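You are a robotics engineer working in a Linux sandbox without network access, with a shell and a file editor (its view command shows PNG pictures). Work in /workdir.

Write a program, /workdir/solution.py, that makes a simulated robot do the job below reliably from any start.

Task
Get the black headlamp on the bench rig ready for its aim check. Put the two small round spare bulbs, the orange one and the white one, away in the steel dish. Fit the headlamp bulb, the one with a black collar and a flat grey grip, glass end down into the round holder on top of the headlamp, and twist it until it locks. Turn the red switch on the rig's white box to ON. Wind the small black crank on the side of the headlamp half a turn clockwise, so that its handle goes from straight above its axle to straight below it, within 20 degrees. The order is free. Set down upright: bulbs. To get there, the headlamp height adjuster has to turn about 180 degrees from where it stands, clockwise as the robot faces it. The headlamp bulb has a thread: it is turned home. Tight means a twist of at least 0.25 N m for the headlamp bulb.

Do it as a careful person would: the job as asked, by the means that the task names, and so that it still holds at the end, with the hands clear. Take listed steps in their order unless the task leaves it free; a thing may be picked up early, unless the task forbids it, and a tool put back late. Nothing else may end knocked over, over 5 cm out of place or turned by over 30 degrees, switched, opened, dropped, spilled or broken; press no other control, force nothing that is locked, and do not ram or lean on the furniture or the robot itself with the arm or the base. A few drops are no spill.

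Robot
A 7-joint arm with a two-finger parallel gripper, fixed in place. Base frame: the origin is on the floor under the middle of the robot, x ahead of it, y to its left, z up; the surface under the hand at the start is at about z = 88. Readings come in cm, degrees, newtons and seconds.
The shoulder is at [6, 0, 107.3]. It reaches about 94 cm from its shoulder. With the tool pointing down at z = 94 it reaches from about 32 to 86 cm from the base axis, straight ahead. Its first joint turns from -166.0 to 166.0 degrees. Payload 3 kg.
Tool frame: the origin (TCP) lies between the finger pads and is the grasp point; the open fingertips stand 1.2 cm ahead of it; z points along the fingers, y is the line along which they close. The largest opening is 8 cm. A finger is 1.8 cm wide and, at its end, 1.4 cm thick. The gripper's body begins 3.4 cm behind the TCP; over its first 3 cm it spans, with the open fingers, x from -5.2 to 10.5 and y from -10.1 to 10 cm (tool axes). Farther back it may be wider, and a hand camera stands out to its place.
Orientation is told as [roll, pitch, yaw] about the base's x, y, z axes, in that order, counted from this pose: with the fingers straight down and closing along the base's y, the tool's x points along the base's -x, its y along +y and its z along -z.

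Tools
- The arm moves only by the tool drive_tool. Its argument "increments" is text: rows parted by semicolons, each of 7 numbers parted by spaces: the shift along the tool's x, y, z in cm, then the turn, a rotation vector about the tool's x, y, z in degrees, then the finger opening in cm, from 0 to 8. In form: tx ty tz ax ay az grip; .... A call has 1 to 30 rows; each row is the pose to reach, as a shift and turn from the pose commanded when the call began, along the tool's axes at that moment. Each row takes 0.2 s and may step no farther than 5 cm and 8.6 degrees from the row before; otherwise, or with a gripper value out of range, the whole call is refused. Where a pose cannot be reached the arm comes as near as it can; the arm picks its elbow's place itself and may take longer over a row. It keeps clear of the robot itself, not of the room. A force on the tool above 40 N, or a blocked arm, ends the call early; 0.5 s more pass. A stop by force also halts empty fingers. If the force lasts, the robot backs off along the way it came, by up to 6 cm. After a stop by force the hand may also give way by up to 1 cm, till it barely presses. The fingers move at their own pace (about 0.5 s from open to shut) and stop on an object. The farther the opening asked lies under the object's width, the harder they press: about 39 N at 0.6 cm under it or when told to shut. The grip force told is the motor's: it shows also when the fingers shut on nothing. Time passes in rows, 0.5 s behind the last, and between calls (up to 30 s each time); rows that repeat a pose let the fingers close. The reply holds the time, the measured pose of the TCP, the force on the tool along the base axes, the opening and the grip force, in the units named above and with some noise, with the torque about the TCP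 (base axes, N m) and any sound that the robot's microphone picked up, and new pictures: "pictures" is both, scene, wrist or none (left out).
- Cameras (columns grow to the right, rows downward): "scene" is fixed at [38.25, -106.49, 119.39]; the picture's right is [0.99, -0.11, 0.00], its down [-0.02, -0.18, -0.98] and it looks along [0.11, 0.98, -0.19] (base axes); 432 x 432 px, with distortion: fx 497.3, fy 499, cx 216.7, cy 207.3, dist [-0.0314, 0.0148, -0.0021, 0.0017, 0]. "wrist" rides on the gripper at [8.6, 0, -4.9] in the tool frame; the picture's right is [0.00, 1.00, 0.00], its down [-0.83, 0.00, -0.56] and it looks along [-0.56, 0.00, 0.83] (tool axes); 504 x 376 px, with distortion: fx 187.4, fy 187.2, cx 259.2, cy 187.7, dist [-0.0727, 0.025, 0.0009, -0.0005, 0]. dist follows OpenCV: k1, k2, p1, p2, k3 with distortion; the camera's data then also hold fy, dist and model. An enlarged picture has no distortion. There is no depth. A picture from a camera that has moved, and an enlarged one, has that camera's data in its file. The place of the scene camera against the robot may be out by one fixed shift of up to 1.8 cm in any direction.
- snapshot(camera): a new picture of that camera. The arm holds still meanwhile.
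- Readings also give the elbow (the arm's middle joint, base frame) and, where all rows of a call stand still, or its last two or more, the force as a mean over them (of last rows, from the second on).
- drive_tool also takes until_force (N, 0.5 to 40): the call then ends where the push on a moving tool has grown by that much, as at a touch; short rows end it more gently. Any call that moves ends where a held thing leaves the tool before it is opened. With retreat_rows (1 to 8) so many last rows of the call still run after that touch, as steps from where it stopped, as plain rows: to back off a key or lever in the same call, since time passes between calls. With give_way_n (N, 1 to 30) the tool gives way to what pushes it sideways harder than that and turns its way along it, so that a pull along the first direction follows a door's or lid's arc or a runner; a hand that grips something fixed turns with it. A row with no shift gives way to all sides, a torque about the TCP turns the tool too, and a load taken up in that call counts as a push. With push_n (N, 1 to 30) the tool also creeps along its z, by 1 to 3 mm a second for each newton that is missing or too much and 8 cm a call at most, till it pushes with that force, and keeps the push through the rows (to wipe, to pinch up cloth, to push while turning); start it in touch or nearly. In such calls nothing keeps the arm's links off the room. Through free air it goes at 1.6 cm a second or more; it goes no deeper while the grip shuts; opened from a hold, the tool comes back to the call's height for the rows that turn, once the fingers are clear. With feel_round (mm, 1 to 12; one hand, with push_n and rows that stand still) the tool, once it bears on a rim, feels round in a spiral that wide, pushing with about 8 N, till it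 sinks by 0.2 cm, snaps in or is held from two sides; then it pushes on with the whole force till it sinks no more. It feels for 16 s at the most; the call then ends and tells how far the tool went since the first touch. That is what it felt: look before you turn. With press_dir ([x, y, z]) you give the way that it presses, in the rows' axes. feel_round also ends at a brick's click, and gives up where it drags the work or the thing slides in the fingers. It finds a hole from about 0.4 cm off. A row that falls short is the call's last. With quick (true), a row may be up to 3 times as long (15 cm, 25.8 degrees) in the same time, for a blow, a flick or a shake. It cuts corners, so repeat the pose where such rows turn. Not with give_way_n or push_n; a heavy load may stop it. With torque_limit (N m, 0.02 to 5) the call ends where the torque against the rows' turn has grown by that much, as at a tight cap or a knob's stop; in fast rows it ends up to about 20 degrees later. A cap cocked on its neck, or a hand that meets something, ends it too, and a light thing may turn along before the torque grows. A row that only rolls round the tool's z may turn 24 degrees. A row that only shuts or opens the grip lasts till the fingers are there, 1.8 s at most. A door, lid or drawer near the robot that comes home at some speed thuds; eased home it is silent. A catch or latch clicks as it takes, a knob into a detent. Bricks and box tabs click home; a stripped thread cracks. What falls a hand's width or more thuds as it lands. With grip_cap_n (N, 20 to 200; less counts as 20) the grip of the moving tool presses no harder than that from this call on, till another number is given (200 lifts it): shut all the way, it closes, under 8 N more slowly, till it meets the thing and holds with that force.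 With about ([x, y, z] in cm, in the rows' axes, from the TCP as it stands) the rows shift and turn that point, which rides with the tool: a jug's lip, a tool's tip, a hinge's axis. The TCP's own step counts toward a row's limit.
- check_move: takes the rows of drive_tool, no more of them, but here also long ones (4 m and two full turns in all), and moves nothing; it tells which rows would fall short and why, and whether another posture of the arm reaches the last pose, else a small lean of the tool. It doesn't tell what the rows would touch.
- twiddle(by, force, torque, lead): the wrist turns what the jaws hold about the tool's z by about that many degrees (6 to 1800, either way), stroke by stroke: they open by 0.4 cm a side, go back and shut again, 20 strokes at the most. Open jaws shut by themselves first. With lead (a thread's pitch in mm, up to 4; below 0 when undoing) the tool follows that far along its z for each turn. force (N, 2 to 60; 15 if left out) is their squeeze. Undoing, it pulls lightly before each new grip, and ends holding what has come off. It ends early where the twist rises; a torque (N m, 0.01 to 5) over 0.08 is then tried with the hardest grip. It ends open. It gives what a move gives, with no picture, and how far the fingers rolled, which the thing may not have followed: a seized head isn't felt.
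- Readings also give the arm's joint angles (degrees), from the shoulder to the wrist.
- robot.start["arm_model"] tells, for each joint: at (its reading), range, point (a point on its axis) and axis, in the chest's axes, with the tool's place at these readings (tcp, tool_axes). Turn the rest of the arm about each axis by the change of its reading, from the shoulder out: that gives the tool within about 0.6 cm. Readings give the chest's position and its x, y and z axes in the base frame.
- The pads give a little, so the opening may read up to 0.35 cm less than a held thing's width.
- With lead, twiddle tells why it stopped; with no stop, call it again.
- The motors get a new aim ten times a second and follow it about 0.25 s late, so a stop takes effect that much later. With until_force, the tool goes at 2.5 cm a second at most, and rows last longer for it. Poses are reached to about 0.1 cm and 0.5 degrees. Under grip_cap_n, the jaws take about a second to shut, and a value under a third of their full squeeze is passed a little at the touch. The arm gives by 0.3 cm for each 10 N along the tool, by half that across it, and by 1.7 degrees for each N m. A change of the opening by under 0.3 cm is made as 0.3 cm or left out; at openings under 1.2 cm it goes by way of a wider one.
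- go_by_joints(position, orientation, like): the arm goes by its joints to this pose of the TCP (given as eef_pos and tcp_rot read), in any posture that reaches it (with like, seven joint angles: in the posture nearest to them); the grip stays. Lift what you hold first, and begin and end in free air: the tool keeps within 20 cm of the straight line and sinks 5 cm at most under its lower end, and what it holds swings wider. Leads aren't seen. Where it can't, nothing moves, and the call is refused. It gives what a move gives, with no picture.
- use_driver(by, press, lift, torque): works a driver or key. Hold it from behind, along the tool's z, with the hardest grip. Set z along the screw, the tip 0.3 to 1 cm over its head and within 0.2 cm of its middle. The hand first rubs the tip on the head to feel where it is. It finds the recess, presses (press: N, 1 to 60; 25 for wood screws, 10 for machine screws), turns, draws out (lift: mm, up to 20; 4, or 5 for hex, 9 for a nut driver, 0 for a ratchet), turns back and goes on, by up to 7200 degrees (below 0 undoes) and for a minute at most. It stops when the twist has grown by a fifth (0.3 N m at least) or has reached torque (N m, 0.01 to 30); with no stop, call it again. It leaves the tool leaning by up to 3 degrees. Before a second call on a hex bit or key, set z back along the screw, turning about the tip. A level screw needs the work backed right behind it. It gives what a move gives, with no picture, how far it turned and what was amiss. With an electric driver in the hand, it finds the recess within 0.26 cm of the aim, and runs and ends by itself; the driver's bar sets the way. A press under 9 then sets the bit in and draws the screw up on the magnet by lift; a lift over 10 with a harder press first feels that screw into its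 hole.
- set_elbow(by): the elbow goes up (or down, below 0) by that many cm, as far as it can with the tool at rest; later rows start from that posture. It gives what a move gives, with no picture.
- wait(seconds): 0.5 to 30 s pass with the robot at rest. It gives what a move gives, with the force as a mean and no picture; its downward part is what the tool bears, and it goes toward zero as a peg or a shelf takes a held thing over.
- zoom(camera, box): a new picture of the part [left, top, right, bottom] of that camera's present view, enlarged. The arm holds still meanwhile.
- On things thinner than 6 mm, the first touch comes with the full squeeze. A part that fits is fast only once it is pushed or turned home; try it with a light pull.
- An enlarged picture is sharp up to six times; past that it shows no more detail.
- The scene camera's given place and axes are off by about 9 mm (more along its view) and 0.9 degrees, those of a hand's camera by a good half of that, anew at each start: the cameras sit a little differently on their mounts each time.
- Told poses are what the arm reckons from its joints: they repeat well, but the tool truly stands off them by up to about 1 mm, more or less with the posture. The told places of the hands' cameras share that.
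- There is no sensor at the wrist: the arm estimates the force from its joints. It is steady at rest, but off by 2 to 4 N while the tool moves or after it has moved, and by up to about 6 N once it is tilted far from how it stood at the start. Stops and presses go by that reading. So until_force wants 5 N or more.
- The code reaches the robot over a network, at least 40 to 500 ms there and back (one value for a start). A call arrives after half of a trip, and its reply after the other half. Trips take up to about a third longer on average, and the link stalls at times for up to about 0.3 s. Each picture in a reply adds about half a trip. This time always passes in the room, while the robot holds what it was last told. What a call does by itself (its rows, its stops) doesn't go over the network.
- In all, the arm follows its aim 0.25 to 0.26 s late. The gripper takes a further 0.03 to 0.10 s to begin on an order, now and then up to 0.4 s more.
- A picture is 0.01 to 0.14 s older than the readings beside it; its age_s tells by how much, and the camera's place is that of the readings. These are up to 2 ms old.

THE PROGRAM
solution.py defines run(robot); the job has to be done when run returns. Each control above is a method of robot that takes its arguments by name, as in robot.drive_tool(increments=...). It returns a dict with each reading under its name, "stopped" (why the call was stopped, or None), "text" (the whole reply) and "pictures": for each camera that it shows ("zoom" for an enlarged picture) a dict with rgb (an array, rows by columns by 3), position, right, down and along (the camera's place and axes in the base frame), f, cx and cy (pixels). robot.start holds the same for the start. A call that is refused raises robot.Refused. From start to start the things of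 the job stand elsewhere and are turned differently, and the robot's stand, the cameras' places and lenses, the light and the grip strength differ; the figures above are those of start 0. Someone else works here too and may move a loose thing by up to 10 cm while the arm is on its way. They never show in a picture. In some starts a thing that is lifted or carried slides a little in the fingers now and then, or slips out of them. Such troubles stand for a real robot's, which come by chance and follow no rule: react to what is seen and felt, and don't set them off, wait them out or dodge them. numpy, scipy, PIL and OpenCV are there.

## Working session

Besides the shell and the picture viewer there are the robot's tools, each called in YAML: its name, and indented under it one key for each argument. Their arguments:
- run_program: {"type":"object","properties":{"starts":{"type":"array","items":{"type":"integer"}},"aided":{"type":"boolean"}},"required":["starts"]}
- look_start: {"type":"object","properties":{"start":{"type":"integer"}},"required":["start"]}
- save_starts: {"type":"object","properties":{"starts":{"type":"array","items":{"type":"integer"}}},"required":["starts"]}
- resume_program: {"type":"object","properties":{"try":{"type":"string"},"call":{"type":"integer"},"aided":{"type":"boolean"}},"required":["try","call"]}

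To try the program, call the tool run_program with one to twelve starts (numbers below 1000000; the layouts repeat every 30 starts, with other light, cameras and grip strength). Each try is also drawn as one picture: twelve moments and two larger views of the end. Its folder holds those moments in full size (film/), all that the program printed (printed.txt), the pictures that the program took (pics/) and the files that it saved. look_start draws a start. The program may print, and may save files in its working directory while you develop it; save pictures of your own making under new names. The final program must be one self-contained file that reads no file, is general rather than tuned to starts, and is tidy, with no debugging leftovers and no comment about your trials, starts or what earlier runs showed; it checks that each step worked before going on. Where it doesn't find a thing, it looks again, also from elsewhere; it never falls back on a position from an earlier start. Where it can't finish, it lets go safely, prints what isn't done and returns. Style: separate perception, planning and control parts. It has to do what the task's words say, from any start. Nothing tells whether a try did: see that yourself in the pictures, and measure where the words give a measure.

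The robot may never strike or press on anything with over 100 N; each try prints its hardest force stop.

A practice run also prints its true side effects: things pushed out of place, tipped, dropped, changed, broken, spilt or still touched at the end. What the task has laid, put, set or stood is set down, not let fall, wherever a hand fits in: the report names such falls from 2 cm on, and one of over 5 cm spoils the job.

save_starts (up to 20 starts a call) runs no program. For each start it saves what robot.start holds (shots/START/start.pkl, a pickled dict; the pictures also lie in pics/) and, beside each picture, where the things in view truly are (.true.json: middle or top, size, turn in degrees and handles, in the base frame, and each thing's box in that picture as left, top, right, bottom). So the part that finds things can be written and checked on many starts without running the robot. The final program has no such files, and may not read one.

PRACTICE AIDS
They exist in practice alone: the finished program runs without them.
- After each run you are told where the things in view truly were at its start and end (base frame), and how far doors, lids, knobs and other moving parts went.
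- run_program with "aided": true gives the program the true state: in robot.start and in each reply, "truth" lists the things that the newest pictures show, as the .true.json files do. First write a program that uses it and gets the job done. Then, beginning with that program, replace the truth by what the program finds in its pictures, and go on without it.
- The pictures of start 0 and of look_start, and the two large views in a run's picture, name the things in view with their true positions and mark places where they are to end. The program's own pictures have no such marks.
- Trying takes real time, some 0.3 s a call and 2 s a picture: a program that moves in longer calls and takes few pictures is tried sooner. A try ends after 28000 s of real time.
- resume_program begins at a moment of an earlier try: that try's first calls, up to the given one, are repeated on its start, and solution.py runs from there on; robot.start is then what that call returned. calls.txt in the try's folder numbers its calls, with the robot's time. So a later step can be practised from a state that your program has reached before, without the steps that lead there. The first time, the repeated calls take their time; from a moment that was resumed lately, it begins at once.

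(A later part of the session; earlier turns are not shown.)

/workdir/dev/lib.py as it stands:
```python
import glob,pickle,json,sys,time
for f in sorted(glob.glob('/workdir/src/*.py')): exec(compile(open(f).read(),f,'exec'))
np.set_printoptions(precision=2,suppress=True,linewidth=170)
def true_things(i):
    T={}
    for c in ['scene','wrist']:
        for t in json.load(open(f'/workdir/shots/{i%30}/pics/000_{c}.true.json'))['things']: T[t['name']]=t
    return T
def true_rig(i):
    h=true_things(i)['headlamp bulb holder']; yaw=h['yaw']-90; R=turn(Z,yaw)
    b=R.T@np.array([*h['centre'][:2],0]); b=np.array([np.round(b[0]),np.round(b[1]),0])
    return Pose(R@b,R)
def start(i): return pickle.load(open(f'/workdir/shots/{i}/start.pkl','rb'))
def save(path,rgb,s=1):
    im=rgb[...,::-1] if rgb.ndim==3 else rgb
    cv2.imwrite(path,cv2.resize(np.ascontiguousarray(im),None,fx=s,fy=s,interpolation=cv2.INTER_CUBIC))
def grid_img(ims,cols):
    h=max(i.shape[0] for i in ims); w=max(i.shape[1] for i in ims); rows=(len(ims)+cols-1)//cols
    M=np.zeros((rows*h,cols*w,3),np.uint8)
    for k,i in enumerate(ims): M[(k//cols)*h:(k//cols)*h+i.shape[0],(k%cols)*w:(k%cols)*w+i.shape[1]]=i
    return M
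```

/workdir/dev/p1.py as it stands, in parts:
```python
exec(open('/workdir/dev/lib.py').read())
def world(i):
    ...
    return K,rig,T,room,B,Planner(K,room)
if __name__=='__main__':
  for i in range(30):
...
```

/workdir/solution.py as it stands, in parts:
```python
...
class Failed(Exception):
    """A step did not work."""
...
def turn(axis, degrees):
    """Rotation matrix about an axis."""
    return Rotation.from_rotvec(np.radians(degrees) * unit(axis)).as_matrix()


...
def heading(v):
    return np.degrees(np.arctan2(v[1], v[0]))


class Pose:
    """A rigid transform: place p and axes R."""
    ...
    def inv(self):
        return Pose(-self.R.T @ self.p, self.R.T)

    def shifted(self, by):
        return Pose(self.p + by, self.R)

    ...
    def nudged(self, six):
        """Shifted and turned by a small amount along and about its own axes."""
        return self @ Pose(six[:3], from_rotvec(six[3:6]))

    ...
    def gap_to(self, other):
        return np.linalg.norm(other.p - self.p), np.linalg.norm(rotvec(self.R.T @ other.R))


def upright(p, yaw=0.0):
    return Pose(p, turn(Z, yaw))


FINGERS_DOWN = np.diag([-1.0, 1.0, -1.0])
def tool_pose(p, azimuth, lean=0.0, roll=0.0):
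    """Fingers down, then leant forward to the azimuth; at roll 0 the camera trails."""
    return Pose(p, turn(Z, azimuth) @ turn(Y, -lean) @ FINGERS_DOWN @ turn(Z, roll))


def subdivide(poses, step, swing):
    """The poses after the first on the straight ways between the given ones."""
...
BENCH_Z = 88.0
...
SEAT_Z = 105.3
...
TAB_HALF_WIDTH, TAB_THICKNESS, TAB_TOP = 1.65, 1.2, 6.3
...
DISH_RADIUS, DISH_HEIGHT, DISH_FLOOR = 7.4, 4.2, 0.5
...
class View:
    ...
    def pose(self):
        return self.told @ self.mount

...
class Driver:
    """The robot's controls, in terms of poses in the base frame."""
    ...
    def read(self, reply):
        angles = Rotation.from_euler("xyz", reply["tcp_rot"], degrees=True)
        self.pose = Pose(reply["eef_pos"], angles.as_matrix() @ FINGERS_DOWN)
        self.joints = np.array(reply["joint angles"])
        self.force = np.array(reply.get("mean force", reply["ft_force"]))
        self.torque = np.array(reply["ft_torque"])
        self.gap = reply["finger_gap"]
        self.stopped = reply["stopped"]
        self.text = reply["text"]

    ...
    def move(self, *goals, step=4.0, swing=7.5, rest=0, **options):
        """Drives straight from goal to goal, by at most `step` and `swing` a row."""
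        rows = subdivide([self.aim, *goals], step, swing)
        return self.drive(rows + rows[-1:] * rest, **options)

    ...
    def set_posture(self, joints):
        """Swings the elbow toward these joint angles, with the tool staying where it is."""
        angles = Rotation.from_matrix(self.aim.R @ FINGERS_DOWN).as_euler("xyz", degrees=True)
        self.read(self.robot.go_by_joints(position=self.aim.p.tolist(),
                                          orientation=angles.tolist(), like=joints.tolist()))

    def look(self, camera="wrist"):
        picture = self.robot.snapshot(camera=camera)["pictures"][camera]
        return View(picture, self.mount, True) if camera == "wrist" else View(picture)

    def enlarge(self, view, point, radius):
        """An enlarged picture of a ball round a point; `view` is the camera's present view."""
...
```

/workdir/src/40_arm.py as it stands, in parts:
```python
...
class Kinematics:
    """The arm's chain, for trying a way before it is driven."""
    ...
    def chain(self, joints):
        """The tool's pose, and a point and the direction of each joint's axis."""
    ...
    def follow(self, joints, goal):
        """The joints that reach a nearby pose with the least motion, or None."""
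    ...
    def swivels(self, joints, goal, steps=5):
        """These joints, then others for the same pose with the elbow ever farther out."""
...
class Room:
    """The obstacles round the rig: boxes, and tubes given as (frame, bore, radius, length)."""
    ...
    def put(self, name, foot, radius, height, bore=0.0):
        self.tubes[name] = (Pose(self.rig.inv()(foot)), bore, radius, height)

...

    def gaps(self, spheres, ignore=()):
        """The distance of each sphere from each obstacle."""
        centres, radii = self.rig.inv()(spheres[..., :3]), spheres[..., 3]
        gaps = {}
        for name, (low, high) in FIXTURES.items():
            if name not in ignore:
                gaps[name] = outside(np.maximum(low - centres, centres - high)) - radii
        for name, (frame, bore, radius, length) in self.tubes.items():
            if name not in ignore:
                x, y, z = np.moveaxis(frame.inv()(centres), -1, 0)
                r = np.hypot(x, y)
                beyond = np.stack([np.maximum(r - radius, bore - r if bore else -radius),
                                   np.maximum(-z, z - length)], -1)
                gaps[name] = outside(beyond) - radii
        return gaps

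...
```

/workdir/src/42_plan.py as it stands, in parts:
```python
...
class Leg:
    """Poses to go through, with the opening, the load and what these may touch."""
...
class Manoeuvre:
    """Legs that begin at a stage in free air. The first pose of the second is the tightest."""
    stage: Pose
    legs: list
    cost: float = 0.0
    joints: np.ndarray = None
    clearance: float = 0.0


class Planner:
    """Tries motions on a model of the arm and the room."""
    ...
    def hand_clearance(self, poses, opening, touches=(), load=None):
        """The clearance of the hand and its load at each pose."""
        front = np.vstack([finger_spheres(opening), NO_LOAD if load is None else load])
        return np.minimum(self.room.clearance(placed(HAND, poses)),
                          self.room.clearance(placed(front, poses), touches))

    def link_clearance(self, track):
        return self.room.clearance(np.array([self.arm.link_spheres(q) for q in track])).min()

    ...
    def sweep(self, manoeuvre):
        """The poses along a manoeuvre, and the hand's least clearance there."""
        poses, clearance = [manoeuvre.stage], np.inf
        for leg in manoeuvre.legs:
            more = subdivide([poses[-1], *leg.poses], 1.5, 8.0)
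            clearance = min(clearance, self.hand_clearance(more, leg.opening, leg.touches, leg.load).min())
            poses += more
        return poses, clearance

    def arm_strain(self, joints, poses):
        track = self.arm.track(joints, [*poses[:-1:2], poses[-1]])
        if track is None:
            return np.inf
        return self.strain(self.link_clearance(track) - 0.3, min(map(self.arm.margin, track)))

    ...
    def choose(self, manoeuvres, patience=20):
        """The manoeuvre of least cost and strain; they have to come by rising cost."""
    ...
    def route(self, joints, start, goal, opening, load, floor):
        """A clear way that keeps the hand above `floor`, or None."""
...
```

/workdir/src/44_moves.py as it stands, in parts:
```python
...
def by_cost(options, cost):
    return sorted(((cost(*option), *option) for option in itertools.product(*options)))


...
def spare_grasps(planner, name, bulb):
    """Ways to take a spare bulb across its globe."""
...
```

```bash
cd /workdir; cat >> src/44_moves.py <<'E'


# Places (rig frame), azimuths and leans from which the hand camera surveys the bench.
SURVEY = (((-38, -8, 124), 0, 10), ((-38, -28, 112), 55, 0), ((-36, -14, 106), 85, 15),
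          ((-36, -8, 112), 0, -22), ((-36, 2, 108), 0, 22), ((-38, 22, 112), -60, 0),
          ((-38, 8, 106), -95, 15), ((-34, 16, 122), 0, -5))


def lookouts(start):
    """High poses to look out from, ever farther to both sides of where the hand began."""
    for aside in (0, -45, 45, -90, 90):
        bearing = np.clip(heading(start.p) + aside, -150, 150)
        yield tool_pose(turn(Z, bearing) @ (45, 0, 131), bearing, 28)


def stations(rig, pose):
    """A pose to look from, and stand-ins for it near by."""
    for cost, x, z in by_cost([(0, 4, -4, 8, -8), (0, 4, 9)], lambda x, z: (x * x + z * z) / 30):
        yield Manoeuvre(pose.shifted(rig.R @ (x, 0, z)), [Leg([], 8.0)], cost)
E
python - <<'E'
s=open('/workdir/src/42_plan.py').read()
s=s.replace('''            more = subdivide([poses[-1], *leg.poses], 1.5, 8.0)
            clearance = min(clearance, self.hand_clearance(more, leg.opening, leg.touches, leg.load).min())
            poses += more
''','''            more = subdivide([poses[-1], *leg.poses], 1.5, 8.0)
            gaps = self.hand_clearance([poses[-1], *more], leg.opening, leg.touches, leg.load)
            poses, clearance = poses + more, min(clearance, gaps.min())
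''').replace(' The first pose of the second is the tightest.','')
open('/workdir/src/42_plan.py','w').write(s)
E
cat > src/62_pilot.py <<'E'


class Pilot:
    """Takes the hand through free air to where a manoeuvre begins."""

    def __init__(self, driver, planner):
        self.driver, self.planner = driver, planner
        self.load = None

    def find_route(self, joints, goal):
        driver, room = self.driver, self.planner.room
        return self.planner.route(joints, driver.aim, goal, driver.opening, self.load, room.floor())

    def travel(self, goal):
        driver, arm = self.driver, self.planner.arm
        way = self.find_route(driver.joints, goal)
        if way is None:
            for joints in list(arm.swivels(arm.follow(driver.joints, driver.aim), driver.aim, 3))[1:]:
                if self.find_route(joints, goal) and self.swivel(joints):
                    way = self.find_route(driver.joints, goal)
                    break
        if way is None:
            raise Failed("there is no clear way for the hand")
        driver.move(*way, step=4.0 if self.load is None else 2.5)
        if driver.stopped or driver.pose.gap_to(goal)[0] > 1.0:
            raise Failed(f"the arm did not get there ({driver.stopped})")

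    def swivel(self, joints):
        """Swings the elbow over to these joints, if there is room for that."""
        driver, planner = self.driver, self.planner
        count = int(np.abs(joints - driver.joints).max() // 25) + 1
        stops = [planner.arm.follow(q, driver.aim) for q in np.linspace(driver.joints, joints, count + 1)[1:]]
        if any(q is None for q in stops) or planner.link_clearance(stops) < 1.5:
            return False
        for q in stops:
            driver.set_posture(q)
        return True

    def begin(self, manoeuvre):
        """Goes to the manoeuvre's stage, and into a posture from which it can be done."""
        driver, planner = self.driver, self.planner
        self.travel(manoeuvre.stage)
        poses, _ = planner.sweep(manoeuvre)
        if planner.arm_strain(driver.joints, poses) > planner.arm_strain(manoeuvre.joints, poses) + 0.5:
            self.swivel(manoeuvre.joints)
        if np.isinf(planner.arm_strain(driver.joints, poses)):
            raise Failed("the arm finds no posture for it")
E
python - <<'E'
s=open('/workdir/src/40_arm.py').read()
s=s.replace('''    def gaps(self, spheres, ignore=()):
''','''    def floor(self):
        """The height above which the hand is clear of loose things, wherever they are."""
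        standing = "headlamp bulb" in self.tubes and self.tubes["headlamp bulb"][0].p[2] < SEAT_Z - 1
        return BENCH_Z + (TAB_TOP if standing else DISH_HEIGHT) + 0.8

    def gaps(self, spheres, ignore=()):
''')
open('/workdir/src/40_arm.py','w').write(s)
E
cat > dev/tools.py <<'E'
import pickle,time
np.set_printoptions(precision=2,suppress=True,linewidth=200)
LOG=[]; TRUTH={}
OUT=open('out.txt','w')
def say(*a): print(*a,file=OUT,flush=True)
class Spy:
    """logs pictures + truth"""
    def __init__(s,robot): s.r=robot; s.start=robot.start; s.Refused=robot.Refused; s.t=0; s.note(robot.start,'start'); s.n=0
    def note(s,rep,name):
        s.t=rep.get('time_s',s.t)
        for x in rep.get('truth',[]) or []: TRUTH[x['name']]=x
        for k,p in (rep.get('pictures') or {}).items(): LOG.append(dict(tag=TAG[0],cam=k,pic=p,truth=dict(TRUTH),t=s.t))
    def __getattr__(s,name):
        def f(**kw):
            rep=getattr(s.r,name)(**kw); s.note(rep,name); s.n+=1; return rep
        return f
TAG=['start']
def tag(t): TAG[0]=t
def dump(): pickle.dump(LOG,open('log.pkl','wb'))
def rig_from_truth():
    h=TRUTH['headlamp bulb holder']; R=turn(Z,h['yaw']-90)
    return Pose(R@np.round(R.T@np.array([*h['centre'][:2],0])),R)
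def show(d,tag,rig=Pose()):
    extra=[x for x in d.text.split('\n') if not x.startswith(('time_s','eef','tcp','ft_','finger','joint','elbow','chest','mean'))]
    say(tag,rig.inv()(d.pose.p),'err',np.array(d.pose.gap_to(d.aim)),'F',d.force@rig.R,'T',d.torque@rig.R,'gap',d.gap,np.round(d.joints).astype(int),extra)
def true_spare(n):
    t=TRUTH[n]; g=np.array(t['centre'])+1.2*turn(Z,t['yaw'])@X; g[2]=t['foot_top_z'][0]+1.22; return upright(g,t['yaw'])
def true_room(room):
    for n,a in {'steel parts dish':('dish',7.5,4.2,6.2),'headlamp bulb':('headlamp bulb',2,6.3),'indicator bulb':('indicator bulb',2.4,2.5),'brake light bulb':('brake light bulb',2.4,2.5)}.items():
        if n in TRUTH: t=TRUTH[n]; room.put(a[0],[*t['centre'][:2],t['foot_top_z'][0]],*a[1:])
E
cat > dev/e6.py <<'E'
def run(robot):
    robot=Spy(robot)
    try: go(robot)
    finally: dump()
def go(robot):
    d=Driver(robot); K=Kinematics(robot.start); tag('lookout')
    for P in list(lookouts(d.pose))[:3]: d.move(P); d.look()
    rig=rig_from_truth(); room=Room(rig,K.shoulder); true_room(room); pl=Planner(K,room); pi=Pilot(d,pl)
    def station(p,az,lean):
        m=pl.choose(stations(rig,rig@tool_pose(p,az,lean))); pi.begin(m); show(d,'st %.1f'%m.cost,rig)
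    def zoom(t,v,p,r): tag(t); d.enlarge(v,p,r)
    for k,s in enumerate(SURVEY):
        station(*s); tag('view'); v=d.look()
        if k==1: zoom('label',v,rig([-15,-34,96.5]),5.5); zoom('dish',v,np.array(TRUTH['steel parts dish']['centre']),10)
        if k==3: zoom('hbulb',v,np.array(TRUTH['headlamp bulb']['centre']),5)
        if k==4: zoom('crank',v,rig([-18,-1,100]),7.5)
        if k==6: zoom('crank',v,rig([-18,-1,100]),7.5)
    true_room(room)
    station((-16,0,120),0,15); tag('x'); v=d.look(); zoom('holder',v,rig([0,0,107.5]),3.5); zoom('crank',v,rig([-18,-1,100]),7.5)
    station((-8,-10,118),45,20); tag('x'); v=d.look(); zoom('holder',v,rig([0,0,107.5]),3.5)
    station((-24,-34,104),0,35); tag('x'); v=d.look(); zoom('label',v,rig([-15,-34,96.5]),5.5)
    for n in ['indicator bulb','brake light bulb']:
        b=true_spare(n); m=pl.choose(spare_grasps(pl,n,b))
        if m is None: station((-28,13,104),0,15)
        else: pi.begin(m); show(d,n,rig)
        tag('x'); v=d.look(); zoom(n,v,b.p,4.5)
    say('time',robot.t)
E
cat src/*.py dev/tools.py dev/e6.py > solution.py; cat > dev/sim.py <<'E'
# offline fake robot: kinematics only
exec(open('/workdir/dev/lib.py').read())
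class Fake:
    Refused=RuntimeError
    def __init__(s,i):
        s.start=dict(start(i)); s.start['truth']=list(true_things(i).values()); s.K=Kinematics(s.start); s.q=np.array(s.start['joint angles']); s.T=s.K.chain(s.q)[0]; s.t=0; s.n=0
    def rep(s):
        e=Rotation.from_matrix(s.T.R@FINGERS_DOWN).as_euler('xyz',degrees=True)
        return {'eef_pos':s.T.p,'tcp_rot':e,'joint angles':s.q,'ft_force':[0,0,0],'ft_torque':[0,0,0],'finger_gap':8,'stopped':None,'text':'','time_s':s.t}
    def drive_tool(s,increments,**kw):
        T0=s.T
        for r in increments.split(';'):
            v=np.array(r.split(),float); s.T=T0.nudged(v); s.q=s.K.follow(s.q,s.T); s.t+=.2
        s.t+=.8; return s.rep()
    def go_by_joints(s,position,orientation,like): s.q=s.K.follow(np.array(like),s.T); s.t+=2; s.n+=1; return s.rep()
    def snapshot(s,camera): return {'pictures':{camera:s.start['pictures'][camera]}}
    def zoom(s,camera,box): return {'pictures':{'zoom':s.start['pictures'][camera]}}
if __name__=='__main__':
    import os; os.chdir('/tmp'); exec(open('/workdir/dev/tools.py').read()); exec(open('/workdir/dev/'+sys.argv[1]).read()); dump=lambda:0
    for i in range(30):
        TRUTH.clear(); f=Fake(i); t=time.time()
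        try: run(f); print(i,round(f.t),f.n,round(time.time()-t,1),end=' | ')
        except Exception as e: print('\n',i,'FAIL',repr(e),open('out.txt').read().split('\n')[-2])
E
python dev/sim.py e6.py
```

```text
0 62 1 1.4 | 
 1 FAIL KeyError('headlamp bulb') st 0.0 [-36.02  -8.05 111.96] err [0.07 0.16] F [0. 0. 0.] T [0. 0. 0.] gap 8 [ 20 -21  24 129   7  93  -5] ['']
2 57 0 0.5 | 3 56 0 0.5 | 4 59 0 1.0 | 
 5 FAIL KeyError('headlamp bulb') st 0.0 [-36.01  -7.99 112.03] err [0.03 0.07] F [0. 0. 0.] T [0. 0. 0.] gap 8 [ 23   2  25 108  16  85  45] ['']
6 59 0 0.6 | 7 57 0 0.5 | 
 8 FAIL KeyError('headlamp bulb') st 0.0 [-35.99  -7.94 112.04] err [0.07 0.04] F [0. 0. 0.] T [0. 0. 0.] gap 8 [ 18 -11  22 120   1  92  -7] ['']

 9 FAIL KeyError('headlamp bulb') st 0.0 [-35.97  -8.04 111.97] err [0.06 0.02] F [0. 0. 0.] T [0. 0. 0.] gap 8 [ 90 -13 -56 117 -14  93  -6] ['']

 10 FAIL KeyError('headlamp bulb') st 0.0 [-35.99  -8.   112.  ] err [0.01 0.03] F [0. 0. 0.] T [0. 0. 0.] gap 8 [ 68  -9 -37 117 -10  92 -10] ['']
11 59 0 0.7 | 
 12 FAIL KeyError('headlamp bulb') st 0.0 [-36.04  -8.   111.91] err [0.1  0.12] F [0. 0. 0.] T [0. 0. 0.] gap 8 [-103    2   30  107  -11   91  -26] ['']
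13 54 0 1.0 | 
 14 FAIL KeyError('headlamp bulb') st 0.0 [-36.    -7.98 111.94] err [0.06 0.09] F [0. 0. 0.] T [0. 0. 0.] gap 8 [ 48  -1 -28 110 -10  91 -24] ['']
15 57 0 1.3 | 
 16 FAIL KeyError('headlamp bulb') st 0.0 [-36.02  -8.   112.05] err [0.06 0.1 ] F [0. 0. 0.] T [0. 0. 0.] gap 8 [ 15  -1  21 109  -3  93  -9] ['']
17 66 3 1.6 | 
 18 FAIL KeyError('headlamp bulb') st 0.0 [-35.96  -7.99 112.06] err [0.07 0.12] F [0. 0. 0.] T [0. 0. 0.] gap 8 [ 11   4  15 104  -8  93 -17] ['']

 19 FAIL KeyError('headlamp bulb') st 0.0 [-36.    -8.11 112.03] err [0.11 0.19] F [0. 0. 0.] T [0. 0. 0.] gap 8 [  9 -16  17 126  -3  90 -20] ['']

 20 FAIL KeyError('headlamp bulb') st 0.0 [-36.01  -8.09 112.  ] err [0.09 0.15] F [0. 0. 0.] T [0. 0. 0.] gap 8 [-100    4   38  105   -8   93  -15] ['']

 21 FAIL KeyError('headlamp bulb') st 0.0 [-35.98  -7.98 111.97] err [0.05 0.16] F [0. 0. 0.] T [0. 0. 0.] gap 8 [ 82 -13 -38 120  -8  93   2] ['']
22 58 1 0.6 | 
 23 FAIL KeyError('headlamp bulb') st 0.0 [-36.01  -8.01 111.94] err [0.06 0.07] F [0. 0. 0.] T [0. 0. 0.] gap 8 [ 89 -14 -50 119 -12  93  -1] ['']
24 56 0 0.7 | 
 25 FAIL KeyError('headlamp bulb') st 0.0 [-36.01  -7.97 112.  ] err [0.03 0.03] F [0. 0. 0.] T [0. 0. 0.] gap 8 [ 77 -10 -44 117 -11  92  -9] ['']
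26 59 0 0.6 | 27 67 3 1.7 | 
 28 FAIL KeyError('headlamp bulb') st 0.0 [-36.01  -7.93 111.99] err [0.07 0.12] F [0. 0. 0.] T [0. 0. 0.] gap 8 [ 39  -6  23 116   9  92  15] ['']
29 59 0 1.1 | 
```

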